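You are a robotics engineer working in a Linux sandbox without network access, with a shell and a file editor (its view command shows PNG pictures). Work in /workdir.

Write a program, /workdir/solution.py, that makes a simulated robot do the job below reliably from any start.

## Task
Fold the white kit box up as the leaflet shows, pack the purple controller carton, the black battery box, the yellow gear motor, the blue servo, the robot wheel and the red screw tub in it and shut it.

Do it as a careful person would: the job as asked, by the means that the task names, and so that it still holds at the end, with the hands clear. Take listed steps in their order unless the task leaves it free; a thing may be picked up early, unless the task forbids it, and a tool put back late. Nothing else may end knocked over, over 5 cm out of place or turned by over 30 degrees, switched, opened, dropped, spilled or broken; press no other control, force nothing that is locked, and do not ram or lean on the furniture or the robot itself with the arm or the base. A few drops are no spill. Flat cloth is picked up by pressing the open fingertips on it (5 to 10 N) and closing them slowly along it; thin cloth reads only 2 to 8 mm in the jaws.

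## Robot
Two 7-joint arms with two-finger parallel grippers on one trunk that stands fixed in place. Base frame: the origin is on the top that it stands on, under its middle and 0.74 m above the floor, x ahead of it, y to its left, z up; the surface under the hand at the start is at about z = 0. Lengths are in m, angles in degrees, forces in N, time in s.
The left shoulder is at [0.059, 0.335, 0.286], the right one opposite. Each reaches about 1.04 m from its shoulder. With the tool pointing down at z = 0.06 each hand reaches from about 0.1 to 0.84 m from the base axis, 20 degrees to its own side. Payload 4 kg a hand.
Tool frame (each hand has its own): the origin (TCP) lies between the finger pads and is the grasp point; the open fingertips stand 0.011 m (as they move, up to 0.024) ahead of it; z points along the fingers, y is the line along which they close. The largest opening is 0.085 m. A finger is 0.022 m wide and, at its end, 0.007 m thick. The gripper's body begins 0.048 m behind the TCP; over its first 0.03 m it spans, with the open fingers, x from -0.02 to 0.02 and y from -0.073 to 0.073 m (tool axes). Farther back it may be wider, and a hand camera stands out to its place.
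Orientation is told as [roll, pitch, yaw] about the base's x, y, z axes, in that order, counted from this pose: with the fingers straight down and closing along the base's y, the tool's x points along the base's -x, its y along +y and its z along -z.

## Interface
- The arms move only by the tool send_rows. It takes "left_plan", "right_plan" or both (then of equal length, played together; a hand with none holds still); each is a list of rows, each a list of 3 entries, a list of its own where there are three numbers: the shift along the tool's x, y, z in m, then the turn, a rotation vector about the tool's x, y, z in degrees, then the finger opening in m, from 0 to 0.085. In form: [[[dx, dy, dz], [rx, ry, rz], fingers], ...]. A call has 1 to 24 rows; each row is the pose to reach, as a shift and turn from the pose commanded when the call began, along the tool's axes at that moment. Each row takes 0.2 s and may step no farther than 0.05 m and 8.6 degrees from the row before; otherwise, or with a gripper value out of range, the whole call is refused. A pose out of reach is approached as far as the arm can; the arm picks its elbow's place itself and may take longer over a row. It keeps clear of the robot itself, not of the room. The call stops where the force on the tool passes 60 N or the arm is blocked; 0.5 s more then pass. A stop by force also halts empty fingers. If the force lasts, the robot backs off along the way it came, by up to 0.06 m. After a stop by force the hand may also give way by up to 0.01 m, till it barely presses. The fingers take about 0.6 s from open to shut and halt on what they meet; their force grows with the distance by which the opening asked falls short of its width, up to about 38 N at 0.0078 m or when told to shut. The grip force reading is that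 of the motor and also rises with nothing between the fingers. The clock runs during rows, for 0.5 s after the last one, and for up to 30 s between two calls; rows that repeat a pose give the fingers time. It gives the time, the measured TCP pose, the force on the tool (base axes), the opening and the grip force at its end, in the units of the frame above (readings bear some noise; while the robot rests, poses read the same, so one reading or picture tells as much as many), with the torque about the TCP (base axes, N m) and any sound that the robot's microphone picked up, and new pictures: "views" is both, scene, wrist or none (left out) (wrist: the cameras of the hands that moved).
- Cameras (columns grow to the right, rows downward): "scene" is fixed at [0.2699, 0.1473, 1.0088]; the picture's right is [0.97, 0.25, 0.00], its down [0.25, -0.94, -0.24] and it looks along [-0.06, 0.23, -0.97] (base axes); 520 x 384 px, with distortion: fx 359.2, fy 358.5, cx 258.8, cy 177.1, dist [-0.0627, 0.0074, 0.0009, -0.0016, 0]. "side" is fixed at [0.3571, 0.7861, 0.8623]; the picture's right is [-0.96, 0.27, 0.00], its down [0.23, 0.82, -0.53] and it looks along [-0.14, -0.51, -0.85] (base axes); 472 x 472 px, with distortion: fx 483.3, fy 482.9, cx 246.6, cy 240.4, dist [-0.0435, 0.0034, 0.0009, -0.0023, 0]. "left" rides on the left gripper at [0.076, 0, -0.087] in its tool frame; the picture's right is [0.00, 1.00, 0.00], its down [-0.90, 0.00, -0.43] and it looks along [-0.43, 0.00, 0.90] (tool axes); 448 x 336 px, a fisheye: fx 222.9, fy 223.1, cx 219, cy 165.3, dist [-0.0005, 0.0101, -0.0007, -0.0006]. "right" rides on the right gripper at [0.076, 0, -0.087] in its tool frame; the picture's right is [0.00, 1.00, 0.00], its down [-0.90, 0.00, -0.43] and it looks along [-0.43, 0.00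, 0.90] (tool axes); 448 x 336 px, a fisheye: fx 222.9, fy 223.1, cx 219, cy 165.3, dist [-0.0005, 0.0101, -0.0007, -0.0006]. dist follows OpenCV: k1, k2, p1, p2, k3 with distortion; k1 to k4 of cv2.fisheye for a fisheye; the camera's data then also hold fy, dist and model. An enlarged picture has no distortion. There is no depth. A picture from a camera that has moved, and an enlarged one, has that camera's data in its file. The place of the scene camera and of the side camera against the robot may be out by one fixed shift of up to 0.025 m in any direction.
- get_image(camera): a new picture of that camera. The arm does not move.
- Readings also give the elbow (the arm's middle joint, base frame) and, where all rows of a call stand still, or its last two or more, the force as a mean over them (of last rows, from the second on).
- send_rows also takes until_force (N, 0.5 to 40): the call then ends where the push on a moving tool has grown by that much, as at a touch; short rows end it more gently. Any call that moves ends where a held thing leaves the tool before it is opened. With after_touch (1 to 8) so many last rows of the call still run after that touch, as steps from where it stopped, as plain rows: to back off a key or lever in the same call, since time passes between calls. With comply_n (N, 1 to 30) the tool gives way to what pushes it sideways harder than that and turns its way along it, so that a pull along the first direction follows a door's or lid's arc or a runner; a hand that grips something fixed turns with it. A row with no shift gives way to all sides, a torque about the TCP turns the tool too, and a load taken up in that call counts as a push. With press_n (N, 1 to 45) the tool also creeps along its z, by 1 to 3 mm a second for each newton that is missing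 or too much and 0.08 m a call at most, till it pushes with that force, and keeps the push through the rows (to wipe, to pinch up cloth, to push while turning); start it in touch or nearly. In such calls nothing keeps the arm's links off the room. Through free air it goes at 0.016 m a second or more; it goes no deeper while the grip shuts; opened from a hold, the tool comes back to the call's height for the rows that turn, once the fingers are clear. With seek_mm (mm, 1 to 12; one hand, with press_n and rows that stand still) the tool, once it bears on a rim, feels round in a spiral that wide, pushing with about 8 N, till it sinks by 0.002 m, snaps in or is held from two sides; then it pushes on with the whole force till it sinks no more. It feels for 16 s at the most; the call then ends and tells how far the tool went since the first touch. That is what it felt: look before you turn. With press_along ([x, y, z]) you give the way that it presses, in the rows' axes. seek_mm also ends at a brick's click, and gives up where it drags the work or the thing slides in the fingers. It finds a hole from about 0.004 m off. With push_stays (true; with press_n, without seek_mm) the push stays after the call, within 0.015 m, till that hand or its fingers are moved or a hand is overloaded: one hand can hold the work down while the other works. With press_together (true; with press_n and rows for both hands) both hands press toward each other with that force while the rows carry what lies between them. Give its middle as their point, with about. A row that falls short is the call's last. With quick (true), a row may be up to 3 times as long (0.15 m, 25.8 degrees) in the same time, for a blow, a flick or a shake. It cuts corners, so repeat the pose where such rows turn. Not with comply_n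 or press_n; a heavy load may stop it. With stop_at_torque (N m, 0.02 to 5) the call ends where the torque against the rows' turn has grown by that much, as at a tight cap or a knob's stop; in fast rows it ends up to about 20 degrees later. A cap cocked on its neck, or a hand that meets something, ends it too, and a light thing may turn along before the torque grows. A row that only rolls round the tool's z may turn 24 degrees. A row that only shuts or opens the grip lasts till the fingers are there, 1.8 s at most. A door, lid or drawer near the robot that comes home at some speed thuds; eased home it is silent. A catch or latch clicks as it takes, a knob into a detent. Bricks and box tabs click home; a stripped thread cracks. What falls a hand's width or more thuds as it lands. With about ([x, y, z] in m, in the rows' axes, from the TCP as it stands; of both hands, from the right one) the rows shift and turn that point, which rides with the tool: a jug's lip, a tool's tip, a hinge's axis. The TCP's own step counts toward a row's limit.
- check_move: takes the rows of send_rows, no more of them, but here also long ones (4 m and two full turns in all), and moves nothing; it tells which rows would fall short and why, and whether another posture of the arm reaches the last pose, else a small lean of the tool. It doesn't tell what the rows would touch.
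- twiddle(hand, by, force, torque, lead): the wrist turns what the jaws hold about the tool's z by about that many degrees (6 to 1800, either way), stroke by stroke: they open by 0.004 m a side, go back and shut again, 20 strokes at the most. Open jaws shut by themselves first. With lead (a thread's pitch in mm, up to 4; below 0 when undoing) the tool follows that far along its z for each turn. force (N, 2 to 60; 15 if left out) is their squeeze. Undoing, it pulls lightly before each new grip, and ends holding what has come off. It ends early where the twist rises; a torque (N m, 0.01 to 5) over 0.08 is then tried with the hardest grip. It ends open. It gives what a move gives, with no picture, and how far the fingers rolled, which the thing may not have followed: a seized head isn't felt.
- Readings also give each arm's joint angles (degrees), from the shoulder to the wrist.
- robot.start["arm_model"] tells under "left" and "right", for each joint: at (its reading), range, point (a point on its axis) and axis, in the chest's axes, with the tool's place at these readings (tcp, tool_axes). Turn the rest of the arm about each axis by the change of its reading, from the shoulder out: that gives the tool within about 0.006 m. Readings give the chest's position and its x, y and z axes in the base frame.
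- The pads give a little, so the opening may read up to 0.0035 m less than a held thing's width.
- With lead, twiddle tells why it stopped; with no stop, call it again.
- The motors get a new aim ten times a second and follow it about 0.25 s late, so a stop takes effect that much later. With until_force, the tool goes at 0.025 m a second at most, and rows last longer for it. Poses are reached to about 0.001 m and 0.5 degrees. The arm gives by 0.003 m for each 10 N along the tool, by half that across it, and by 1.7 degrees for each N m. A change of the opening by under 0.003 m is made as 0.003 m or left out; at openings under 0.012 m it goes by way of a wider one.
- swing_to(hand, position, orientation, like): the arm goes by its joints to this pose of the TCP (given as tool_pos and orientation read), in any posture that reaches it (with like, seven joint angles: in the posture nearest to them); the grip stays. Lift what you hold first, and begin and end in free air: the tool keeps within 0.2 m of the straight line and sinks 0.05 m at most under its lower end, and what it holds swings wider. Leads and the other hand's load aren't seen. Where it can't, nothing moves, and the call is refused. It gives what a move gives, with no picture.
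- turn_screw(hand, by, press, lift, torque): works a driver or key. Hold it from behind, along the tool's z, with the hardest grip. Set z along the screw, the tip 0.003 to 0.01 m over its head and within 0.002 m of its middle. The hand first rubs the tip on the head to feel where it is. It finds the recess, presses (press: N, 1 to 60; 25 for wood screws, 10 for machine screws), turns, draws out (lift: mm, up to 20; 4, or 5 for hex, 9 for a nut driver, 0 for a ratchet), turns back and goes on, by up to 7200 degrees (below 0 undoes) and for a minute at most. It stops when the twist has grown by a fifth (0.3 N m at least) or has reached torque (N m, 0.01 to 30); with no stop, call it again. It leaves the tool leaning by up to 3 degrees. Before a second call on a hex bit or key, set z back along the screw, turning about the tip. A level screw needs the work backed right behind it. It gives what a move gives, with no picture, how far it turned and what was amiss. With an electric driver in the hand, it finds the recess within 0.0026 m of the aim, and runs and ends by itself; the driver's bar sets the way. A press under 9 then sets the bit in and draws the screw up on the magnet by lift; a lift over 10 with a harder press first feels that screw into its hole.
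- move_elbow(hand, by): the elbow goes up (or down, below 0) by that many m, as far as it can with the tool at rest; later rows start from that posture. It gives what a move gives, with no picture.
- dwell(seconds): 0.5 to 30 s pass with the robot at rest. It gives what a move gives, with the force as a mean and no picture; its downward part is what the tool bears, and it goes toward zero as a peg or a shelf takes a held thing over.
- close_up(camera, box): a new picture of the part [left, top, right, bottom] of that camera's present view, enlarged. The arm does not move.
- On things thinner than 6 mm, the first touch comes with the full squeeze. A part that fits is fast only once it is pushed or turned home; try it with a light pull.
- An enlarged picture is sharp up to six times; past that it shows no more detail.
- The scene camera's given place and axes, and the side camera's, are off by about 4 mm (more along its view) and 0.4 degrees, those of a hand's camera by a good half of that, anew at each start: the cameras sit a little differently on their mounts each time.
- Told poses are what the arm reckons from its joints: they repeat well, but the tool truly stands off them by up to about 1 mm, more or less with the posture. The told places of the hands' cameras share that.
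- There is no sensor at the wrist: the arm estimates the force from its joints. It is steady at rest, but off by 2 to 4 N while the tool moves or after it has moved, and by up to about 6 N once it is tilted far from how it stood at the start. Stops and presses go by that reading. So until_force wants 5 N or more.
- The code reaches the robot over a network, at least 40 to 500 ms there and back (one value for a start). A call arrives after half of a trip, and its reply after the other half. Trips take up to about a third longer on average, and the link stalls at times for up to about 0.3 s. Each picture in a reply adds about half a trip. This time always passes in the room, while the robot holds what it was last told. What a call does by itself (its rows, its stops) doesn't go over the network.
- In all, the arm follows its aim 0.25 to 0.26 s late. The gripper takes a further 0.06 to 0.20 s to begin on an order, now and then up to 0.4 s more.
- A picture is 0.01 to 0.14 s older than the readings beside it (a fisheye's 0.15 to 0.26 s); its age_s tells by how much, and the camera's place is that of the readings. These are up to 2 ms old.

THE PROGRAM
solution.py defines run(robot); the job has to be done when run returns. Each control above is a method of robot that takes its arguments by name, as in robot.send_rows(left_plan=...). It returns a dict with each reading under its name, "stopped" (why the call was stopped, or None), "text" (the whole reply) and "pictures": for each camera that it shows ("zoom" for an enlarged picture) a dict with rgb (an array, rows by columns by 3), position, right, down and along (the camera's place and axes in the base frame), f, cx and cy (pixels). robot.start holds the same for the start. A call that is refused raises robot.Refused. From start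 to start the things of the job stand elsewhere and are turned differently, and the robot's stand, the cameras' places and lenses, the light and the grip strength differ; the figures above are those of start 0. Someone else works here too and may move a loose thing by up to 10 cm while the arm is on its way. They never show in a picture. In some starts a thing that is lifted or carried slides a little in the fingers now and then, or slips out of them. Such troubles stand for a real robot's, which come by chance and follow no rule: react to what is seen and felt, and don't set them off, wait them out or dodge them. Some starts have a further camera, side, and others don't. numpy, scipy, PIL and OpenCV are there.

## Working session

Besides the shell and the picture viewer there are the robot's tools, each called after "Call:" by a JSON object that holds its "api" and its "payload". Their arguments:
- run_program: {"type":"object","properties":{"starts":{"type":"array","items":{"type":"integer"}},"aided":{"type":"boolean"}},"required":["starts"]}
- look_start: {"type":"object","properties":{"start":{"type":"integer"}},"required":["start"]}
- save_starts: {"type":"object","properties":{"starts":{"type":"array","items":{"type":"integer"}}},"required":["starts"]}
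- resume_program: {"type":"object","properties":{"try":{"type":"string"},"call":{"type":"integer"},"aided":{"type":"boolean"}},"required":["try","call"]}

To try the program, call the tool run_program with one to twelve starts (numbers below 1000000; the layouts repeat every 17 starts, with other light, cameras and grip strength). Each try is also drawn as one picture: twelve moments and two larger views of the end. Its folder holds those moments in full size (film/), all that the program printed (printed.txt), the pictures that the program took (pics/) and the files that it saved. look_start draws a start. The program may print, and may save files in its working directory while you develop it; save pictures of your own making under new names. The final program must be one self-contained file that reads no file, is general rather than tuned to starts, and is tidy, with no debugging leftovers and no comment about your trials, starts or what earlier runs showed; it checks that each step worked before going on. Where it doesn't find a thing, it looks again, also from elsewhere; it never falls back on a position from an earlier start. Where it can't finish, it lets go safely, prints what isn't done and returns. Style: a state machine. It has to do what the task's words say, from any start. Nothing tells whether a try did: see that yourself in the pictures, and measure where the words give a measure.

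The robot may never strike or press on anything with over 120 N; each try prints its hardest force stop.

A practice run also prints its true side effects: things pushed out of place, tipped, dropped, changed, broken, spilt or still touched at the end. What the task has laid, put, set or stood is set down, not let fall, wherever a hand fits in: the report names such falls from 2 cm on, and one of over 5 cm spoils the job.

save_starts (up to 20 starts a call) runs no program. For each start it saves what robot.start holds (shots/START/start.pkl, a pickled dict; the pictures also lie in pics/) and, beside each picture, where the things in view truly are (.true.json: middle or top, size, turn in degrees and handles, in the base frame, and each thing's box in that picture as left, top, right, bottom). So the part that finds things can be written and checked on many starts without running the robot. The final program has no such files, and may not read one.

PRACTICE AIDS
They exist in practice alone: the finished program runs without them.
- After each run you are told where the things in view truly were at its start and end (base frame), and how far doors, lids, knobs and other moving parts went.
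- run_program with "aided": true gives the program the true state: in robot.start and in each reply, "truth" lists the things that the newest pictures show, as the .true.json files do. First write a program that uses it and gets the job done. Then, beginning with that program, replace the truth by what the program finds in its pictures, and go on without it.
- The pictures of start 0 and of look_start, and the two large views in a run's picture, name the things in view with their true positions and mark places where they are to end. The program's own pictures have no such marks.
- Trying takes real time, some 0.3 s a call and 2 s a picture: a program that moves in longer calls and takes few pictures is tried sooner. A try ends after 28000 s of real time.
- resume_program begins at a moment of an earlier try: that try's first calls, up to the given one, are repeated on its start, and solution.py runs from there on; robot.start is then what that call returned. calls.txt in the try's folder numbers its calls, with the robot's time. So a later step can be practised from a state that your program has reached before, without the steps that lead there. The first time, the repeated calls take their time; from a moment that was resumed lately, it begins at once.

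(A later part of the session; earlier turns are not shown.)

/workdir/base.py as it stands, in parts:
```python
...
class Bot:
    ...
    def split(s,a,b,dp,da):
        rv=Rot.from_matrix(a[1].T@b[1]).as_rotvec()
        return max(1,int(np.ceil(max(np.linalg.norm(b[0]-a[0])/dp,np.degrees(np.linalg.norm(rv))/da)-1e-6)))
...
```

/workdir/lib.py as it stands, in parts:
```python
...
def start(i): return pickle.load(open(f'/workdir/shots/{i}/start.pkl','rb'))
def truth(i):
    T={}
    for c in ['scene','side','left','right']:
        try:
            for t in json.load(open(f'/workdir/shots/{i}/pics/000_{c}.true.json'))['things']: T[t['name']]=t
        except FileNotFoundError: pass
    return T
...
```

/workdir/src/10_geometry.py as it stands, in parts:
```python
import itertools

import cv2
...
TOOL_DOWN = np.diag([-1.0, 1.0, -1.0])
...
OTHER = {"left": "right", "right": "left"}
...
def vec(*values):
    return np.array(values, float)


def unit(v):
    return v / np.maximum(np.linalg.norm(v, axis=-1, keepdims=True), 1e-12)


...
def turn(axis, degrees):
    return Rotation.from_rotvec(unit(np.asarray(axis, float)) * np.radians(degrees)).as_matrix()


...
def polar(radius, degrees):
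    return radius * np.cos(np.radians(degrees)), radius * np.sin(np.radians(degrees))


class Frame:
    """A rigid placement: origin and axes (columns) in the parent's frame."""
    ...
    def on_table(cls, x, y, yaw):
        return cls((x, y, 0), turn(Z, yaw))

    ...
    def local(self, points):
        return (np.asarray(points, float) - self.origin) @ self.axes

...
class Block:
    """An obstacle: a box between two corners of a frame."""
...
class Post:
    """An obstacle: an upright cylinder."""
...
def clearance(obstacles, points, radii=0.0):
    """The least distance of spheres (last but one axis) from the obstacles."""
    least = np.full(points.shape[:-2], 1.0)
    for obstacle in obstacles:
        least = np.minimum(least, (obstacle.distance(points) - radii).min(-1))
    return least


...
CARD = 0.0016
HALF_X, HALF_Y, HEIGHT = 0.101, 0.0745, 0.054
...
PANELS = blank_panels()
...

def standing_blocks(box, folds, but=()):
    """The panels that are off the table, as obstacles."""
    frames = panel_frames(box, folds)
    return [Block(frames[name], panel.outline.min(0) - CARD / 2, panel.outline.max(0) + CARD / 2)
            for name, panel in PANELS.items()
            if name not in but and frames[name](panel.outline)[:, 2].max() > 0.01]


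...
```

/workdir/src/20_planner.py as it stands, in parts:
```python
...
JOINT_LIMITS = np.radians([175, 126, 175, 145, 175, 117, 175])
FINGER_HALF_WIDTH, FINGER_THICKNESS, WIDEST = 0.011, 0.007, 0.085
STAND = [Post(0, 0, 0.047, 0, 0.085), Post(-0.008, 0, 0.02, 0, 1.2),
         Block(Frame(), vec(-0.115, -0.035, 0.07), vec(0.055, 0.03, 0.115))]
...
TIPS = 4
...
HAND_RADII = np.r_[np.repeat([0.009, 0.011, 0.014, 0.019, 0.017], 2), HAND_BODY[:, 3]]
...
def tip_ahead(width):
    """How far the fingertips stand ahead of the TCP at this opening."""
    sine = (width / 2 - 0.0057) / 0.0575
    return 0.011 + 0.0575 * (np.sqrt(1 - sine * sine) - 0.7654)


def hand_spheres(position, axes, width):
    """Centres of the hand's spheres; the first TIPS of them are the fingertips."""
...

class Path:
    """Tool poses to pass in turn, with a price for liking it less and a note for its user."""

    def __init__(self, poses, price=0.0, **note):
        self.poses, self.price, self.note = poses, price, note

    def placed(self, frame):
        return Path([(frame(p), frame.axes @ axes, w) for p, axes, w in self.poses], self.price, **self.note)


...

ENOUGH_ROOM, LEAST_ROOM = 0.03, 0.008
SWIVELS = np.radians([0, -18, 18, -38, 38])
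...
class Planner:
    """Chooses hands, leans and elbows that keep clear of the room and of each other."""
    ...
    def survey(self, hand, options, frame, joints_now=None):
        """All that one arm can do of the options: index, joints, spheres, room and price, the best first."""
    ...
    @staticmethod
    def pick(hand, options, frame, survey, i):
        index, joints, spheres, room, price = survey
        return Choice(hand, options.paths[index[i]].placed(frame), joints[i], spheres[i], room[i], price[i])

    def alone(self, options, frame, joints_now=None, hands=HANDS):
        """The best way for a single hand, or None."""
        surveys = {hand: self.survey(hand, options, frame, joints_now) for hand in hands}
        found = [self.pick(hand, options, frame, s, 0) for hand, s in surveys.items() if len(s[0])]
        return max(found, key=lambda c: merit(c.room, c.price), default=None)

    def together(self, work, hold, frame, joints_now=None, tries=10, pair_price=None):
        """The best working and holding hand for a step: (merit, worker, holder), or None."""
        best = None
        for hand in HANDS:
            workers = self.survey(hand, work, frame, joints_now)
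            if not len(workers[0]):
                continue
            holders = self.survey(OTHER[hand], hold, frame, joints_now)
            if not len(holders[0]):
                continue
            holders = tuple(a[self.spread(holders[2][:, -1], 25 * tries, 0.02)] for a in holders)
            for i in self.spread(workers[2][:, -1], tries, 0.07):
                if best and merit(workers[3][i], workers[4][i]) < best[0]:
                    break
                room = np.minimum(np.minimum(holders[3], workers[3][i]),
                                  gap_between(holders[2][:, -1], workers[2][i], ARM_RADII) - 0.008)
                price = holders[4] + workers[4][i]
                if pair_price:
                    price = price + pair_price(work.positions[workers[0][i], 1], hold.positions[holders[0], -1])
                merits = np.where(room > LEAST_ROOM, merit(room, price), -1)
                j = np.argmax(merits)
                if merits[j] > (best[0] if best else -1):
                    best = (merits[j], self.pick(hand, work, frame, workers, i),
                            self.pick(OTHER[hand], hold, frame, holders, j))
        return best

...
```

```bash
cd /workdir && python3 -c "
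from lib import *
for k,t in truth(1).items(): print(t)
"; cat geo0.py top.py | head -80; ls runs/002_start13 runs/002_start13/pics runs/003_start6/pics; cat runs/011_start12/calls.txt | head -20
```

```text
{'name': 'white kit box', 'centre': [0.31, 0.35, 0.001], 'size': [0.202, 0.149, 0.002], 'yaw': 127.0, 'tilt': 0, 'foot_top_z': [0.0, 0.002], 'box': [293, 15, 402, 144]}
{'name': 'purple controller carton', 'centre': [0.608, 0.663, 0.013], 'size': [0.054, 0.034, 0.018], 'yaw': -115.0, 'tilt': 0, 'foot_top_z': [0.004, 0.022], 'box': [404, 191, 421, 211]}
{'name': 'white kit box inside', 'top': [0.31, 0.349, 0.002], 'size': [0.176, 0.116], 'yaw': 127.0}
{'name': 'black battery box', 'centre': [0.569, 0.584, 0.013], 'size': [0.052, 0.028, 0.017], 'yaw': -118.0, 'tilt': 0, 'foot_top_z': [0.004, 0.021], 'box': [392, 183, 409, 201]}
{'name': 'yellow gear motor', 'centre': [0.539, 0.697, 0.014], 'size': [0.052, 0.022, 0.02], 'yaw': -114.0, 'tilt': 0, 'foot_top_z': [0.004, 0.024], 'box': [420, 174, 433, 188]}
{'name': 'blue servo', 'centre': [0.502, 0.617, 0.012], 'size': [0.042, 0.034, 0.016], 'yaw': -117.0, 'tilt': 0, 'foot_top_z': [0.004, 0.02], 'box': [410, 161, 422, 177]}
{'name': 'robot wheel', 'centre': [0.471, 0.73, 0.013], 'size': [0.042, 0.042, 0.018], 'yaw': -113.0, 'tilt': 0, 'foot_top_z': [0.004, 0.022], 'box': [434, 153, 446, 168]}
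{'name': 'red screw tub', 'centre': [0.432, 0.651, 0.014], 'size': [0.037, 0.036, 0.019], 'yaw': -116.0, 'tilt': 0, 'foot_top_z': [0.004, 0.023], 'box': [424, 140, 437, 155]}
{'name': 'box leaflet', 'centre': [0.548, 0.109, 0.133], 'size': [0.42, 0.193, 0.265], 'yaw': -137.0, 'tilt': 0, 'foot_top_z': [0.0, 0.265], 'box': [81, 89, 311, 305]}
{'name': 'white kit box left back ear', 'centre': [0.308, 0.188, 0.001], 'handles': [[0.284, 0.183, 0.001]], 'moves': 'turns', 'axis': [-0.61, 0.79, 0.0], 'pivot': [0.331, 0.205, 0.001], 'now': 0.0, 'shut_open': [90.0, 0.0], 'box': [266, 54, 303, 97]}
{'name': 'white kit box left lid wing', 'centre': [0.222, 0.133, 0.001], 'handles': [[0.222, 0.112, 0.001]], 'moves': 'turns', 'axis': [-0.79, -0.61, 0.0], 'pivot': [0.212, 0.152, 0.001], 'now': 0.0, 'shut_open': [90.0, 0.0], 'box': [228, -5, 287, 55]}
{'name': 'white kit box left side', 'centre': [0.388, 0.249, 0.001], 'moves': 'turns', 'axis': [-0.79, -0.61, 0.0], 'pivot': [0.372, 0.27, 0.001], 'now': 0.0, 'shut_open': [90.0, 0.0], 'box': [280, 79, 334, 152]}
{'name': 'white kit box right front ear', 'centre': [0.314, 0.513, 0.001], 'handles': [[0.334, 0.523, 0.001]], 'moves': 'turns', 'axis': [0.61, -0.79, 0.0], 'pivot': [0.29, 0.496, 0.001], 'now': -0.0, 'shut_open': [90.0, 0.0], 'box': [395, 78, 417, 115]}
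{'name': 'white kit box back wall', 'centre': [0.23, 0.289, 0.001], 'moves': 'turns', 'axis': [-0.61, 0.79, 0.0], 'pivot': [0.251, 0.305, 0.001], 'now': -0.0, 'shut_open': [90.0, 0.0], 'box': [277, -8, 386, 92]}
{'name': 'white kit box left front ear', 'centre': [0.468, 0.311, 0.001], 'handles': [[0.48, 0.333, 0.001]], 'moves': 'turns', 'axis': [0.61, -0.79, 0.0], 'pivot': [0.446, 0.292, 0.001], 'now': -0.0, 'shut_open': [90.0, 0.0], 'box': [315, 139, 342, 169]}
{'name': 'white kit box right side', 'centre': [0.233, 0.451, 0.001], 'moves': 'turns', 'axis': [0.79, 0.61, 0.0], 'pivot': [0.249, 0.43, 0.001], 'now': 0.0, 'shut_open': [90.0, 0.0], 'box': [369, 17, 412, 95]}
import pickle,json,numpy as np,collections
D=collections.defaultdict(list)
for i in range(17):
    T={}
    for c in ['scene','side','left','right']:
        for t in json.load(open(f'shots/{i}/pics/000_{c}.true.json'))['things']: T[t['name']]=t
    b=T['white kit box']; a=np.radians(b['yaw']); R=np.array([[np.cos(a),np.sin(a),0],[-np.sin(a),np.cos(a),0],[0,0,1]])
    c=np.array(b['centre']); c[2]=0
    for n,t in T.items():
        if 'pivot' in t:
            D[n].append(np.r_[R@(np.array(t['centre'])-c),R@(np.array(t['pivot'])-c),R@np.array(t['axis']),R@(np.array(t['handles'][0])-c) if 'handles' in t else [0,0,0],t['shut_open']])
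        elif n=='white kit box inside': D[n].append(R@(np.array(t['top'])-c))
        elif 'size' in t: D[n].append(np.r_[t['size'],t['foot_top_z']])
np.set_printoptions(precision=4,suppress=True,linewidth=200)
for n in sorted(D): print(n,len(D[n]),np.mean(D[n],0), np.std(D[n],0).max().round(4))
from lib import *
ims=[]
res=0.004; xr=(-0.3,0.95); yr=(-0.45,0.95)
for i in range(17):
    s=start(i); im=ortho(s['pictures']['scene'],(0,0),0,xr,yr,res)[:,:,::-1].copy()
    px=lambda p:(int((p[0]-xr[0])/res),int((yr[1]-p[1])/res))
    for p in [(0,0),(0.06,0.33),(0.06,-0.33)]: cv2.circle(im,px(p),int(0.047/res),(0,0,255),1)
    T=truth(i)
    if 'box leaflet' in T:
        t=T['box leaflet']; b=cv2.boxPoints(((t['centre'][0],t['centre'][1]),t['size'][:2],t['yaw']))
        cv2.polylines(im,[np.array([px(p) for p in b])],True,(255,0,0),1)
    cv2.putText(im,str(i),(5,25),0,0.9,(0,0,255),2)
    ims.append(im)
cv2.imwrite('v/a.png',grid(ims,6))
runs/002_start13:
b0.png
calls.txt
film
film.png
l0.png
l1.png
l2.png
pics
printed.txt
solution.py

runs/002_start13/pics:
000_left.json
000_left.png
000_right.json
000_right.png
000_scene.json
000_scene.png
000_side.json
000_side.png
001_zoom.json
001_zoom.png
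002_zoom.json
002_zoom.png
003_zoom.json
003_zoom.png
004_zoom.json
004_zoom.png
005_right.json
005_right.png
006_side.json
006_side.png

runs/003_start6/pics:
000_left.json
000_left.png
000_right.json
000_right.png
000_scene.json
000_scene.png
000_side.json
000_side.png
001_zoom.json
001_zoom.png
002_zoom.json
002_zoom.png
003_zoom.json
003_zoom.png
004_zoom.json
004_zoom.png
005_zoom.json
005_zoom.png
006_zoom.json
006_zoom.png
007_zoom.json
007_zoom.png
008_zoom.json
008_zoom.png
009_left.json
009_left.png
009_scene.json
009_scene.png
1 10.9 s swing_to
2 12.7 s send_rows
3 15.2 s send_rows
4 17.1 s send_rows
5 17.6 s get_image
6 20.0 s send_rows
7 20.5 s get_image
8 23.4 s send_rows
9 23.9 s get_image
10 26.6 s send_rows
11 27.3 s get_image
12 29.1 s send_rows
13 29.5 s get_image
```

```bash
cd /workdir && python3 top.py && cp v/a.png v/layouts.png && python3 -c "
import cv2
for n in ['l0','l1','l2']: print(cv2.imread('runs/002_start13/'+n+'.png').shape)
"
```

```text
(385, 520, 3)
(385, 520, 3)
(385, 520, 3)
```

View /workdir/v/layouts.png

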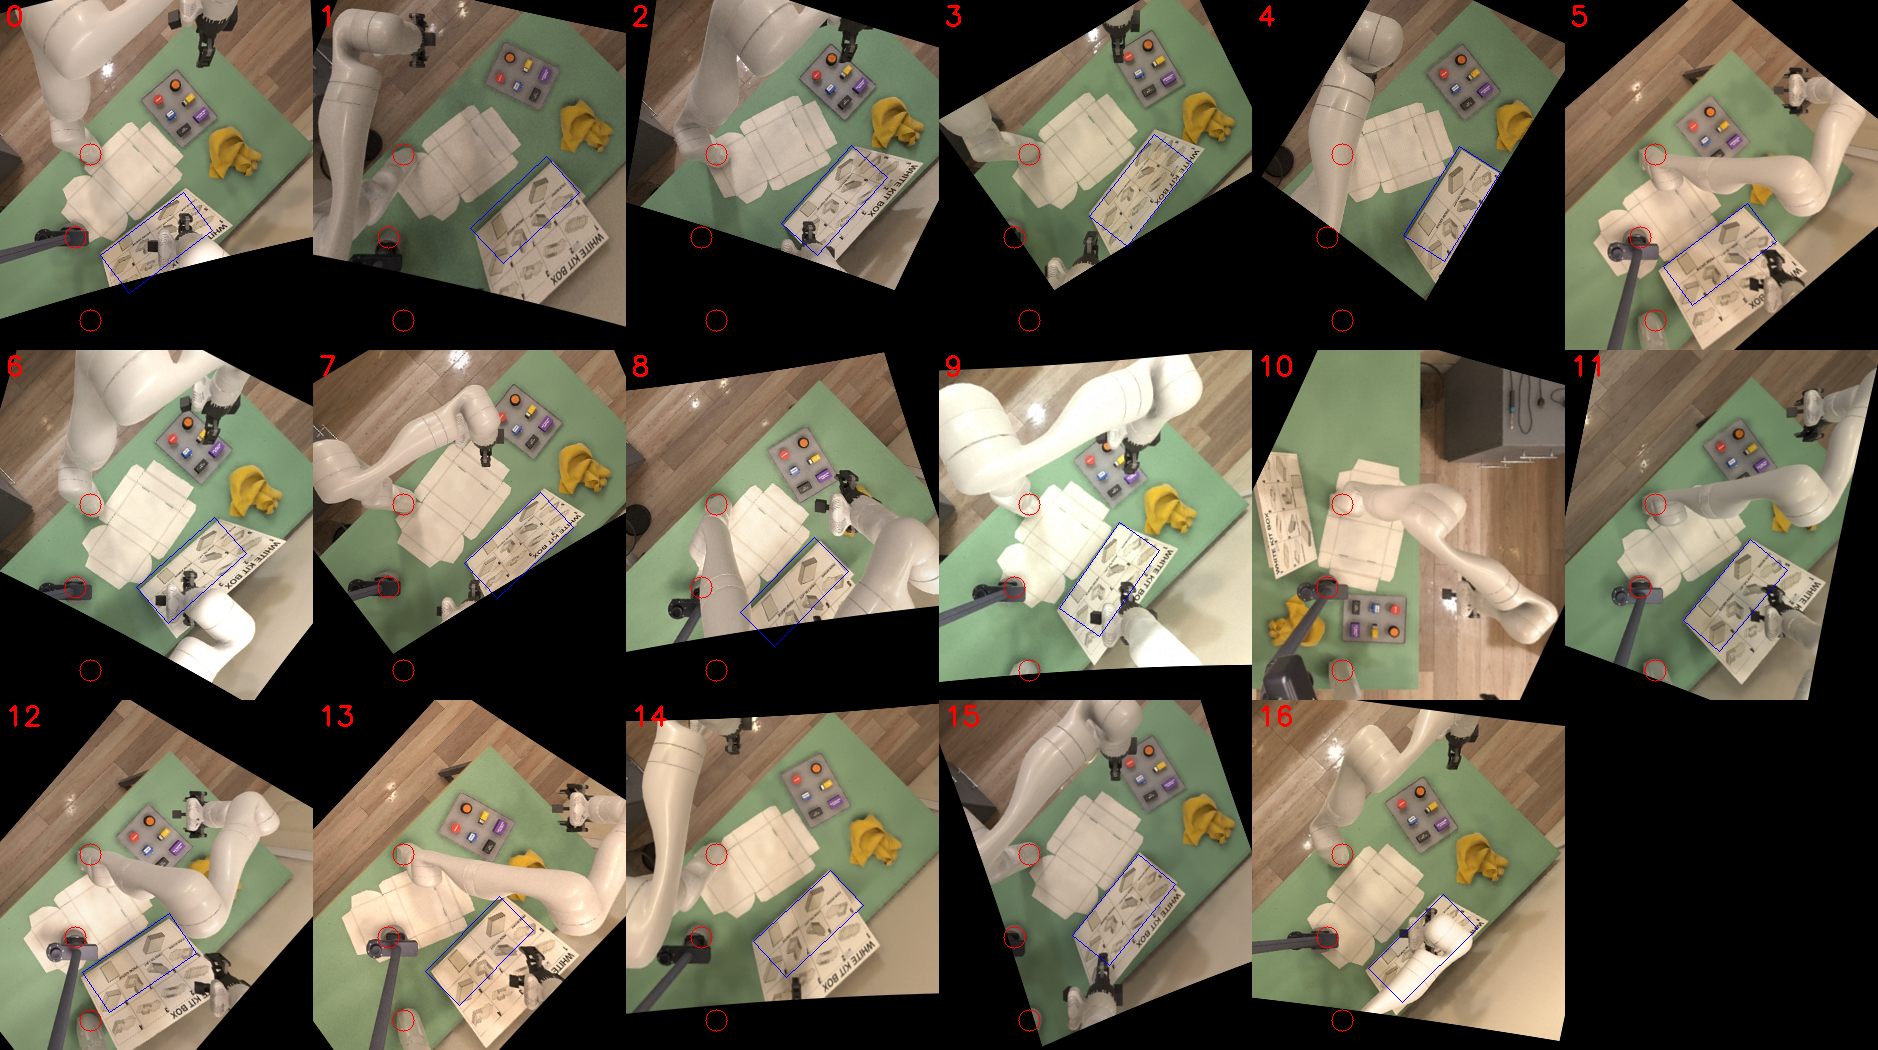

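View /workdir/runs/002_start13/l0.png

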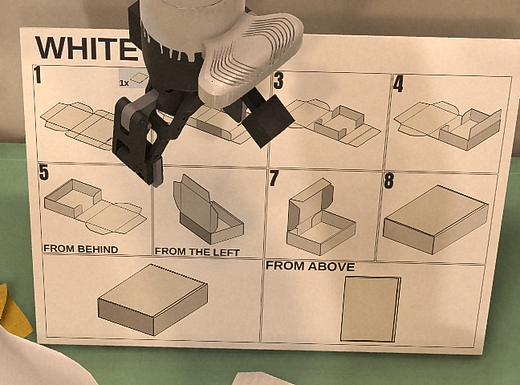

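```bash
cd /workdir && cat e4.py && cat runs/010_start1/printed.txt | head -40 && cat t1.py
```

```text
def run(robot):
    b=Bot(robot); h='right'; c,B=b.box(); u=-B[:,0]; o=c+u*0.101
    to(b,'right',(np.array([0.45,-0.05,0.4]),rot(UP,-90)@R0,0.0))
    zl=B@[-0.25,0.35,-1]; hp=c+B@[0.05,-0.04,0]
    to(b,'left',tool(hp+UP*0.1,zl,B@[1,-1,0],0))
    b.go(left=[tool(hp+UP*0.01,zl,B@[1,-1,0],0)]); b.go(left=[tool(hp-UP*0.004,zl,B@[1,-1,0],0)],dp=0.004); b.stat('left')
    def S(tag,name='left side'):
        b.look('right'); cc,BB=b.box(); p,R=b.pose(h); F=B.T@b.r[h+'_wrist_force']; t=B.T@(p+R[:,2]*0.024-o)*1000
        print(tag,'tip',t.round(1),'F',F.round(1),b.ang(name),(B.T@(cc-c)*1000).round())
    def P(uu,zz): return tool(o+u*(uu+0.011)+UP*zz,-UP,u,0)
    def A(th,r): a=np.radians(th); return P(r*np.cos(a),r*np.sin(a))
    to(b,h,P(0.06,0.15))
    b.go(right=[P(0.06,0.006)]); b.go(right=[P(0.06,-0.001)],dp=0.003); S('down')
    b.go(right=[P(0.049,-0.0005)],dp=0.003); S('in')
    for th in(4,8,12,16,20,25,30,40,50): b.go(right=[A(th,0.049)],dp=0.002); S(th)
    if b.T['left side']['now']<5: return
    b.go(right=[P(0.07,0.045)]); S('off')
    for th in(60,75,90,105,120,135):
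        b.go(right=[P(0.07,0.045)]);b.go(right=[P(0.07,0.004)])
        a=np.radians(th)
        if th<=90: b.go(right=[P(0.03,0.004),P(0.053*np.cos(a),0.015)],dp=0.005)
        else: b.go(right=[P(0.03,0.004),P(0.0,0.03),A(th,0.04)],dp=0.005)
        S(th)
        b.go(right=[P(0.05,0.03)],dp=0.01); S('off'); b.note(robot.dwell(seconds=5)); S('later')
to right [36. 24. -0. 60.  0. 97. 54.] 0.0 [36.4, 23.4, 1.8, 59.7, -0.9, 96.8, 55.2] 4.5
to left [-36.  25.  -0. 120. -17.  55. -35.] 0.0 [-37.9, 25.5, -2.4, 120.1, -15.8, 54.3, -35.8] 9.7
 left t 13.6 err [-0.1  0.5  9.3] 0.4 F [-2.3, -1.3, 24.9] w 0.0 26.6
to right [  57.   53.    0.   46.   -0.   80. -110.] 0.0 [57.0, 53.3, 0.8, 46.4, -0.7, 80.3, -109.2] 22.6
down tip [-70.3  -0.4  -0.3] F [0.5 0.9 3. ] {'left side': -0.0} [-1. -1.  0.]
in tip [-64.1  -0.4   0.1] F [-6.4  1.5  2.7] {'left side': -0.0} [-1. -1.  0.]
4 tip [-64.2  -0.4   1. ] F [-5.4  0.1 -1.6] {'left side': 1.2} [-1. -1.  0.]
8 tip [-63.9  -0.2   4.8] F [-4.6 -0.6 -1.6] {'left side': 5.1} [0. 0. 0.]
12 tip [-63.3  -0.2   8.3] F [-3.9 -2.3 -2. ] {'left side': 9.0} [0. 0. 0.]
16 tip [-62.7  -0.   11.2] F [-3.5 -0.8 -2.1] {'left side': 12.3} [0. 0. 0.]
20 tip [-62.    0.2  13.7] F [-6.  2. -2.] {'left side': 15.0} [0. 0. 0.]
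25 tip [-60.5   0.2  18.7] F [-5.7  1.3 -1.8] {'left side': 20.4} [0. 0. 0.]
30 tip [-59.   -0.   22.3] F [-7.1  1.2 -1.9] {'left side': 25.0} [0. 0. 0.]
40 tip [-54.3  -0.1  30.5] F [-6.2  0.9  0.7] {'left side': 35.2} [ 1. -1.  0.]
50 tip [-48.1   0.1  37.8] F [-8.4  1.7  2.9] {'left side': 45.7} [ 1. -1.  0.]
off tip [-79.3  -0.2  45.1] F [ 1.3  0.4 -0.6] {'left side': 18.0} [ 1. -1.  0.]
60 tip [-39.8  -0.5  14.6] F [-3.1  0.3  2. ] {'left side': 54.8} [ 2. -2.  0.]
off tip [-60.1  -0.   30.1] F [1.3 0.5 0.5] {'left side': 24.5} [ 2. -2.  0.]
later tip [-60.3  -0.   30.2] F [1.4 0.5 0. ] {'left side': 24.5} [ 2. -2.  0.]
75 tip [-24.3  -0.3  14.3] F [-2.1 -1.2 -2.9] {'left side': 73.7} [ 2. -2.  0.]
off tip [-60.3   0.1  30.8] F [ 2.8 -0.6 -0.6] {'left side': 34.6} [ 2. -2.  0.]
later tip [-60.3   0.   30.4] F [ 2.8 -0.7 -0.7] {'left side': 34.6} [ 2. -2.  0.]
90 tip [-10.9  -0.5  15.2] F [-1.9 -0.6  1.2] {'left side': 88.7} [ 2. -2.  0.]
off tip [-60.2   0.3  30.3] F [ 2.3  0.8 -1.4] {'left side': 42.9} [ 2. -2.  0.]
later tip [-60.5  -0.1  30.5] F [ 1.3  0.1 -1.1] {'left side': 42.9} [ 2. -2.  0.]
105 tip [-0.  -0.3 39.2] F [-1.7  0.4 -1.4] {'left side': 104.7} [ 2. -2.  0.]
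off tip [-60.4  -0.1  30.2] F [ 2.5  0.6 -0.7] {'left side': 51.4} [ 2. -2.  0.]
later tip [-60.3  -0.1  29.9] F [ 2.4  0.6 -0.7] {'left side': 51.4} [ 2. -2.  0.]
120 tip [ 9.6 -0.3 34.5] F [-2.  -1.1 -0.6] {'left side': 120.8} [ 2. -1.  0.]
off tip [-60.9  -0.2  30.3] F [3.1 0.3 0.3] {'left side': 60.2} [ 2. -1.  0.]
later tip [-60.7  -0.2  29.9] F [3.1 0.2 0.2] {'left side': 60.2} [ 2. -1.  0.]
135 tip [17.8  0.1 28.4] F [-1.5  1.2  1. ] {'left side': 135.9} [ 2. -1.  0.]
off tip [-60.2  -0.3  30. ] F [ 2.1 -0.3 -0.7] {'left side': 68.4} [ 2. -1.  0.]
later tip [-60.1  -0.4  29.8] F [ 2.1 -0.5 -0.7] {'left side': 68.4} [ 2. -1.  0.]
exec(open('src/10_geometry.py').read()); exec(open('src/20_planner.py').read())
import lib
for i in (0,4,8,10):
    s=lib.start(i); pl=Planner(s)
    for h in HANDS:
        a=pl.arms[h]; q=np.radians(s[h+'_joint angles']); p,R,P,_=a.forward(q[None])
        best=min(((np.abs(a.inverse(p,R,np.array([sw]))[0][0]-q).max(),sw) for sw in np.radians(np.arange(-60,60,1))))
        qq=a.inverse(p,R,np.array([best[1]]))[0][0]
        print(i,h,np.degrees(best).round(1),np.degrees(qq).round(),np.degrees(a.refine(qq,p[0],R[0])-q).round(1))
```

```bash
cd /workdir && python3 - <<'EOF'
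import re
s=open('src/20_planner.py').read()
a=s.index('class Path:'); b=s.index('ENOUGH_ROOM, LEAST_ROOM')
new='''class Stroke:
    """A way for the fingertips with the tool's axes kept: rows of x, y, z, opening and pace (m a row)."""

    def __init__(self, rows, axes, price=0.0, **note):
        self.rows, self.axes, self.price, self.note = np.array(rows, float), axes, price, note

    def placed(self, frame):
        return Stroke(np.c_[frame(self.rows[:, :3]), self.rows[:, 3:]], frame.axes @ self.axes, self.price, **self.note)

    @property
    def positions(self):
        return self.rows[:, :3] - tip_ahead(self.rows[:, 3:4]) * self.axes[:, 2]

    def poses(self, first=0, last=None):
        return [Pose(p, self.axes, row[3], row[4]) for p, row in zip(self.positions, self.rows)][first:last]

    def key_rows(self, apart=0.03):
        """The rows that stand for the whole way."""
        marks, keys = self.rows[:, :4], {0, len(self.rows) - 1}
        while True:
            distance = np.linalg.norm(marks[:, None] - marks[sorted(keys)], axis=-1).min(1)
            if distance.max() < apart:
                return sorted(keys)
            keys.add(int(distance.argmax()))


Pose = collections.namedtuple("Pose", "position axes width pace", defaults=[FAST])


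class Options:
    """Strokes of one kind in the frame of the work, stacked for trying them all at once."""

    def __init__(self, strokes):
        keys = strokes[0].key_rows()
        self.strokes = strokes
        self.positions = np.array([stroke.positions[keys] for stroke in strokes])
        self.axes = np.array([[stroke.axes] * len(keys) for stroke in strokes])
        self.prices = np.array([stroke.price for stroke in strokes])
        self.spheres = hand_spheres(self.positions, self.axes, [stroke.rows[keys, 3] for stroke in strokes])
        self.room = (self.spheres[..., TIPS + 2:, 2] - HAND_RADII[TIPS + 2:]).min((1, 2)) + 0.012

    def avoiding(self, obstacles, first_sphere=0, allowance=0.016):
        """Take obstacles into account that keep their place in the frame of the work."""
        gap = clearance(obstacles, self.spheres[..., first_sphere:, :], HAND_RADII[first_sphere:])
        self.room = np.minimum(self.room, gap.min(1) + allowance)
        return self


class Choice:
    """A stroke (in the frame of the work) as one arm can follow it."""

    def __init__(self, hand, stroke, joints, spheres, room, price):
        self.hand, self.stroke, self.joints, self.spheres = hand, stroke, joints, spheres
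        self.room, self.price = room, price


'''
s=s[:a]+new+s[b:]
s=s.replace('FINGER_HALF_WIDTH, FINGER_THICKNESS, WIDEST = 0.011, 0.007, 0.085','FINGER_HALF_WIDTH, FINGER_THICKNESS, WIDEST = 0.011, 0.007, 0.085\nFAST, EASY, SLOW, CREEP = 0.04, 0.012, 0.005, 0.003')
s=s.replace('''    def pick(hand, options, frame, survey, i):
        index, joints, spheres, room, price = survey
        return Choice(hand, options.paths[index[i]].placed(frame), joints[i], spheres[i], room[i], price[i])''','''    def pick(hand, options, survey, i):
        index, joints, spheres, room, price = survey
        return Choice(hand, options.strokes[index[i]], joints[i], spheres[i], room[i], price[i])''')
s=s.replace('self.pick(hand, options, frame, s, 0)','self.pick(hand, options, s, 0)')
s=s.replace('''best = (merits[j], self.pick(hand, work, frame, workers, i),
                            self.pick(OTHER[hand], hold, frame, holders, j))''','''best = (merits[j], self.pick(hand, work, workers, i), self.pick(OTHER[hand], hold, holders, j))''')
s=s.replace(', tries=10, pair_price=None):',', tries=10):')
s=s.replace('''                if pair_price:
                    price = price + pair_price(work.positions[workers[0][i], 1], hold.positions[holders[0], -1])
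''','')
open('src/20_planner.py','w').write(s)
g=open('src/10_geometry.py').read()
g=g.replace('import itertools\n','import collections\nimport itertools\n',1)
open('src/10_geometry.py','w').write(g)
EOF
cat > src/30_strokes.py <<'EOF'
# ---------------------------------------------------------------- strokes, in the box's frame

HOVER = 0.10
EDGE_BITE = 0.004


def tool_axes(along, x_axis):
    """Tool axes with the fingers pointing along one way and the camera's side as near as may be to another."""
    along = unit(np.asarray(along, float))
    x_axis = unit(x_axis - along * (x_axis @ along))
    return np.c_[x_axis, np.cross(along, x_axis), along]


def corner_drop(axes):
    """How far the lowest corner of the shut fingertips lies under their middle."""
    return FINGER_HALF_WIDTH * abs(axes[2, 0]) + FINGER_THICKNESS * abs(axes[2, 1])


def lean_price(degrees, free=45.0):
    return 0.012 * (degrees / free) ** 2


def leaning_tools(leans, bearings=8, rolls=4):
    """Tool axes that lean from the upright by these angles, to all sides and with several rolls."""
    for lean in leans:
        for bearing in np.arange(bearings if lean else 1) * 360 / bearings:
            count = rolls if lean else 2 * rolls
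            for roll in np.arange(count) * 360 / count:
                yield lean, turn(Z, bearing) @ turn(X, lean) @ turn(Z, roll) @ TOOL_DOWN


def holds(spots, obstacles):
    """Ways to press the card down at one of these spots (x, y, price)."""
    strokes = []
    for lean, axes in leaning_tools((0, 15, 30, 45)):
        for x, y, price in spots:
            touch = vec(x, y, CARD + corner_drop(axes))
            above = touch + unit(Z - axes[:, 2]) * HOVER
            strokes.append(Stroke([(*above, 0, FAST), (*touch, 0, SLOW)], axes, price + lean_price(lean, 80)))
    return Options(strokes).avoiding(obstacles)


def swept_blocks(folds, changes):
    """The standing panels before, during and after a fold."""
    blocks = standing_blocks(Frame(), folds)
    for change in changes:
        moving = [name for name in PANELS if carried_by(name, change)]
        blocks += standing_blocks(Frame(), {**folds, **change}, but=set(PANELS) - set(moving), lowest=0)
    return blocks


def carried_by(name, creases):
    return name is not None and (name in creases or carried_by(PANELS[name].parent, creases))


def edge_strokes(hinge, way, spots, leans=(0, -12, 12, -24, 24, -35, 35)):
    """The shut fingers' narrow side leads along a way (outward, up, pace) across a crease."""
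    strokes = []
    for (along, price), lean, facing in itertools.product(spots, leans, (1, -1)):
        axes = turn(X, lean) @ tool_axes(-Z, facing * X)
        rows = [(out + FINGER_HALF_WIDTH, along, up + corner_drop(axes), 0, pace) for out, up, pace in way]
        strokes.append(Stroke(rows, axes, price + lean_price(lean)).placed(hinge))
    return Options(strokes)


def edge_lift(length, pivot=0.0, degrees=60):
    """Come down beside a flat panel's edge, bear on it and take it up along its arc."""
    clear, radius = pivot + length + 0.008, length - EDGE_BITE
    way = [(clear, HOVER, FAST), (clear, 0.012, FAST), (clear, -0.0005, SLOW), (pivot + radius, -0.0005, CREEP)]
    for angle in np.linspace(0, degrees, 7)[1:]:
        out, up = polar(radius, angle)
        way.append((pivot + out, up, CREEP))
    return way


def flatten_strokes(name, folds):
    """Take a flat panel up and lay it right over, so that it springs back to about upright."""
    panel = PANELS[name]
    way = edge_lift(panel.length)
    way.append((panel.length * np.cos(np.radians(75)), panel.length - 0.016, SLOW))
    for angle in range(90, 181, 15):
        out, up = polar(panel.length - 0.014, angle)
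        way.append((out, up + 2 * CARD * (angle - 90) / 90, SLOW))
    way += [(way[-1][0], 0.06, EASY), (way[-1][0], HOVER, FAST)]
    reach = 0.02 if "wing" in name else 0.055
    spots = [(along, 0.05 * abs(along)) for along in np.linspace(-reach, reach, 5)]
    moving = [other for other in PANELS if carried_by(other, [name])]
    return edge_strokes(panel.hinge, way, spots).avoiding(standing_blocks(Frame(), folds, but=moving))


def curl_strokes(folds):
    """Take the inner wall up and push it on till the front wall stands and the inner wall lies over the box."""
    wall, inner = PANELS["front wall"], PANELS["inner wall"]
    way = edge_lift(inner.length + 0.002, wall.length + 0.0028, 50)
    way += [(0.05, 0.06, SLOW), (0.0, 0.08, SLOW), (-0.025, 0.072, SLOW), (-0.04, 0.052, SLOW),
            (-0.02, 0.125, EASY)]
    spots = [(along, 0.05 * abs(along)) for along in (0, -0.022, 0.022)]
    moving = [other for other in PANELS if carried_by(other, ["front wall"])]
    return edge_strokes(wall.hinge, way, spots).avoiding(standing_blocks(Frame(), folds, but=moving))


def ear_strokes(side, end, folds):
    """One finger takes an ear round its crease, then the jaws shut it against the side wall."""
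    out, ahead = (-X if side == "left" else X), (-Y if end == "front" else Y)
    corner, low = out * (HALF_X - CARD / 2) + ahead * 0.0722, 0.028
    way = [(0.018, 0.036, HOVER, 0.014, FAST), (0.018, 0.036, low, 0.014, FAST), (-0.008, 0.033, low, 0.03, SLOW),
           (-0.024, 0.022, low, 0.052, SLOW), (-0.036, 0.002, low, 0.052, SLOW), (-0.036, -0.033, low, 0.052, SLOW),
           (-0.024, -0.033, low, 0.03, SLOW), (-0.012, -0.033, low, 0.016, CREEP), (-0.003, -0.033, low, 0.004, CREEP),
           (-0.003, -0.033, low, 0.004, CREEP), (-0.012, -0.033, low, 0.024, CREEP),
           (-0.012, -0.033, HOVER, 0.024, EASY)]
    strokes = []
    for lean, tilt, facing in itertools.product((0, -15, 15, -30, 30, -42, 42), (0, -10, 10), (1, -1)):
        axes = tool_axes(-Z - ahead * np.tan(np.radians(lean)) - out * np.tan(np.radians(tilt)), facing * ahead)
        back = FINGER_HALF_WIDTH + max(0.0, -0.02 * np.tan(np.radians(lean)))
        rows = [(*(corner + out * (pad + width / 2) + ahead * (lead + back) + Z * up), width, pace)
                for pad, lead, up, width, pace in way]
        strokes.append(Stroke(rows, axes, lean_price(lean, 60) + lean_price(tilt, 18)))
    moving = [name for name in PANELS if name in (f"{side} side", f"{side} {end} ear")]
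    return Options(strokes).avoiding(standing_blocks(Frame(), folds, but=moving))


def lock_strokes(folds):
    """One finger rolls the inner wall over and down, then the jaws shut it against the front wall."""
    way = [(0.075, 0.13, 0.014, FAST), (0.075, 0.075, 0.014, FAST), (0.03, 0.08, 0.03, SLOW), (0.0, 0.08, 0.06, SLOW),
           (-0.025, 0.075, 0.075, SLOW), (-0.038, 0.056, 0.075, SLOW), (-0.038, 0.04, 0.075, SLOW),
           (-0.034, 0.026, 0.05, SLOW), (-0.02, 0.018, 0.026, CREEP), (-0.006, 0.016, 0.005, CREEP),
           (-0.006, 0.016, 0.005, CREEP), (-0.016, 0.016, 0.026, CREEP), (-0.016, HOVER, 0.026, EASY)]
    strokes = []
    for along, lean, facing in itertools.product((0, -0.025, 0.025), (0, -12, 12, -24, 24, -35, 35), (1, -1)):
        axes = turn(X, lean) @ tool_axes(-Z, facing * Y)
        rows = [(pad + width / 2, along, up, width, pace) for pad, up, width, pace in way]
        strokes.append(Stroke(rows, axes, lean_price(lean, 55) + 0.1 * abs(along)).placed(PANELS["front wall"].hinge))
    moving = [other for other in PANELS if carried_by(other, ["front wall"])]
    return Options(strokes).avoiding(standing_blocks(Frame(), folds, but=moving))


def spots_on(name, xs, ys):
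    middle = PANELS[name].outline.mean(0)
    return [(x, y, 0.02 * np.hypot(x - middle[0], y - middle[1])) for x in xs for y in ys]


FLOOR_SPOTS = spots_on("floor", (-0.075, -0.03, 0.03, 0.075), (-0.05, 0, 0.05))
LID_SPOTS = spots_on("lid", (-0.075, -0.03, 0.03, 0.075), (0.15, 0.2, 0.25))


def fold_options(step, folds):
    """The working hand's and the holding hand's options for a fold."""
    words = step.split()
    if words[-1] == "ear":
        work, spots = ear_strokes(*words[:2], folds), FLOOR_SPOTS + LID_SPOTS
        changes = [{step: angle} for angle in (45, 90, 135, 175)]
    elif step == "front wall":
        work, spots = curl_strokes(folds), FLOOR_SPOTS
        changes = [{"front wall": 90, "wall top": 45, "inner wall": 45}]
    elif step == "inner wall":
        work, spots = lock_strokes(folds), FLOOR_SPOTS
        changes = [{"front wall": 90, "wall top": angle, "inner wall": angle} for angle in (45, 65, 90)]
    else:
        work, spots = flatten_strokes(step, folds), FLOOR_SPOTS if words[-1] == "side" else LID_SPOTS
        changes = [{step: angle} for angle in (90, 135, 178)]
    return work, holds(spots, swept_blocks(folds, changes))


def folded(step):
    """The creases as a fold leaves them."""
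    if step == "front wall":
        return {"front wall": 43, "wall top": 22, "inner wall": 22}
    if step == "inner wall":
        return {"front wall": 90, "wall top": 90, "inner wall": 90}
    return {step: 90}


FOLD_STEPS = ("left side", "right side", "left front ear", "right front ear", "left back ear", "right back ear",
              "front wall", "inner wall", "left wing", "right wing", "tuck flap")


EOF
python3 - <<'EOF'
g=open('/workdir/src/10_geometry.py').read()
g=g.replace('def standing_blocks(box, folds, but=()):','def standing_blocks(box, folds, but=(), lowest=0.01):').replace('[:, 2].max() > 0.01]','[:, 2].max() > lowest]')
open('/workdir/src/10_geometry.py','w').write(g)
EOF
cat > devroom.py <<'EOF'
def room_from_truth(T, tray=None):
    """dev only: obstacles from the truth"""
    room=[]
    t=T['box leaflet']; f=Frame.on_table(*t['centre'][:2],t['yaw'])
    sheet=f@Frame((0,-0.0965,0),turn(X,63))
    room.append(Block(sheet,vec(-0.21,0,-0.1),vec(0.21,0.297,0.002)))
    box=T['white kit box']; odd=box['yaw']<60
    table=Frame.on_table(0,0,-90 if odd else 45)
    its=[T[n]['centre'] for n in T if n.split()[0] in('purple','black','yellow','blue','robot','red') and 'size' in T[n]]
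    ys=[T[n]['yaw'] for n in ('purple controller carton','black battery box','yellow gear motor') if n in T]
    c=np.mean(its,0); tr=Frame.on_table(c[0],c[1],np.mean(ys))
    room.append(Block(tr,vec(-0.095,-0.125,0),vec(0.095,0.125,0.024)))
    s=table.local(c)[0]
    cl=table(vec(s,-0.2,0)) if not odd else vec(-0.13,-0.15,0)
    room.append(Post(cl[0],cl[1],0.1,0,0.07))
    room.append(Block(table,vec(-2,-1.5,-1),vec(2,-0.45 if not odd else -0.42,2)))
    return room
EOF
cat > t2.py <<'EOF'
import glob,sys,time
for f in sorted(glob.glob('src/[123]*.py'))+['devroom.py']: exec(open(f).read())
import lib
t0=time.time(); folds={}; O={}
for s in FOLD_STEPS:
    O[s]=fold_options(s,folds); folds.update(folded(s)); print(s,[ (len(o.strokes),int((o.room>LEAST_ROOM).sum()),o.positions.shape[1]) for o in O[s]])
print(time.time()-t0)
for i in range(17):
    st=lib.start(i); T=lib.truth(i); pl=Planner(st); pl.room=room_from_truth(T); b=T['white kit box']; box=Frame.on_table(*b['centre'][:2],b['yaw'])
    out=[];t0=time.time()
    for s in FOLD_STEPS:
        r=pl.together(*O[s],box)
        out.append('   -  ' if r is None else '%s%3d/%-2d'%(r[1].hand[0],r[0]*1000,(r[0]+r[1].price+r[2].price)*1000))
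    print('%2d'%i,b['centre'][:2],b['yaw'],' '.join('%7s'%o for o in out),round(time.time()-t0,1))
EOF
python3 t2.py
```

```text
left side [(70, 70, 7), (1248, 905, 2)]
right side [(70, 70, 7), (1248, 737, 2)]
left front ear [(42, 39, 6), (2496, 2011, 2)]
right front ear [(42, 39, 6), (2496, 1976, 2)]
left back ear [(42, 39, 6), (2496, 1913, 2)]
right back ear [(42, 39, 6), (2496, 1889, 2)]
front wall [(42, 42, 7), (1248, 348, 2)]
inner wall [(42, 40, 7), (1248, 326, 2)]
left wing [(70, 70, 6), (1248, 943, 2)]
right wing [(70, 70, 6), (1248, 839, 2)]
tuck flap [(70, 62, 6), (1248, 696, 2)]
1.9082860946655273
 0 [0.23, 0.247] 134.0     -       -       -       -       -       -       -       -       -       -       -   0.2
 1 [0.31, 0.35] 127.0     -       -       -       -       -       -       -       -       -       -       -   0.2
 2 [0.327, 0.381] 117.0     -       -       -       -       -       -       -       -       -       -       -   0.2
 3 [0.293, 0.362] 130.0     -       -       -       -       -       -       -       -       -       -       -   0.1
 4 [0.298, 0.37] 110.0     -       -       -       -       -       -       -       -       -       -       -   0.1
 5 [0.138, 0.11] 126.0     -       -       -       -       -       -       -       -       -       -       -   0.2
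 6 [0.275, 0.306] 146.0     -       -       -       -       -       -       -       -       -       -       -   0.2
 7 [0.288, 0.365] 143.0     -       -       -       -       -       -       -       -       -       -       -   0.2
 8 [0.221, 0.224] 140.0     -       -       -       -       -       -       -       -       -       -       -   0.2
 9 [0.204, 0.225] 144.0     -       -       -       -       -       -       -       -       -       -       -   0.2Traceback (most recent call last):
  File "/workdir/t2.py", line 9, in <module>
    st=lib.start(i); T=lib.truth(i); pl=Planner(st); pl.room=room_from_truth(T); b=T['white kit box']; box=Frame.on_table(*b['centre'][:2],b['yaw'])
                                                             ~~~~~~~~~~~~~~~^^^
  File "<string>", line 4, in room_from_truth
KeyError: 'box leaflet'
```

```bash
cd /workdir && cat > t3.py <<'EOF'
import glob,sys,time
for f in sorted(glob.glob('src/[123]*.py'))+['devroom.py']: exec(open(f).read())
import lib
i=1
st=lib.start(i); T=lib.truth(i); pl=Planner(st); pl.room=room_from_truth(T); b=T['white kit box']; box=Frame.on_table(*b['centre'][:2],b['yaw'])
w,h=fold_options('left side',{})
print(w.room.round(3)[:14])
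for hand in HANDS:
    for o in (w,h):
        s=pl.survey(hand,o,box); print(hand,len(s[0]),s[3][:5],s[4][:5])
hands=box(w.spheres)
for ob in pl.room+STAND: print(clearance([ob],hands,HAND_RADII).min(1).max().round(3))
print(lib.truth(10).keys())
EOF
python3 t3.py
```

```text
[0.054 0.054 0.05  0.05  0.05  0.05  0.042 0.042 0.042 0.042 0.034 0.034 0.034 0.034]
left 0 [] []
left 0 [] []
right 0 [] []
right 0 [] []
0.073
0.349
0.344
0.255
0.461
0.493
0.446
0.28
0.261
0.643
0.624
dict_keys(['white kit box', 'purple controller carton', 'white kit box inside', 'black battery box', 'yellow gear motor', 'blue servo', 'robot wheel', 'red screw tub', 'white kit box right front ear', 'white kit box right side', 'white kit box right back ear', 'white kit box front wall', 'white kit box wall top', 'white kit box inner wall', 'goods tray', 'white kit box right lid wing'])
```

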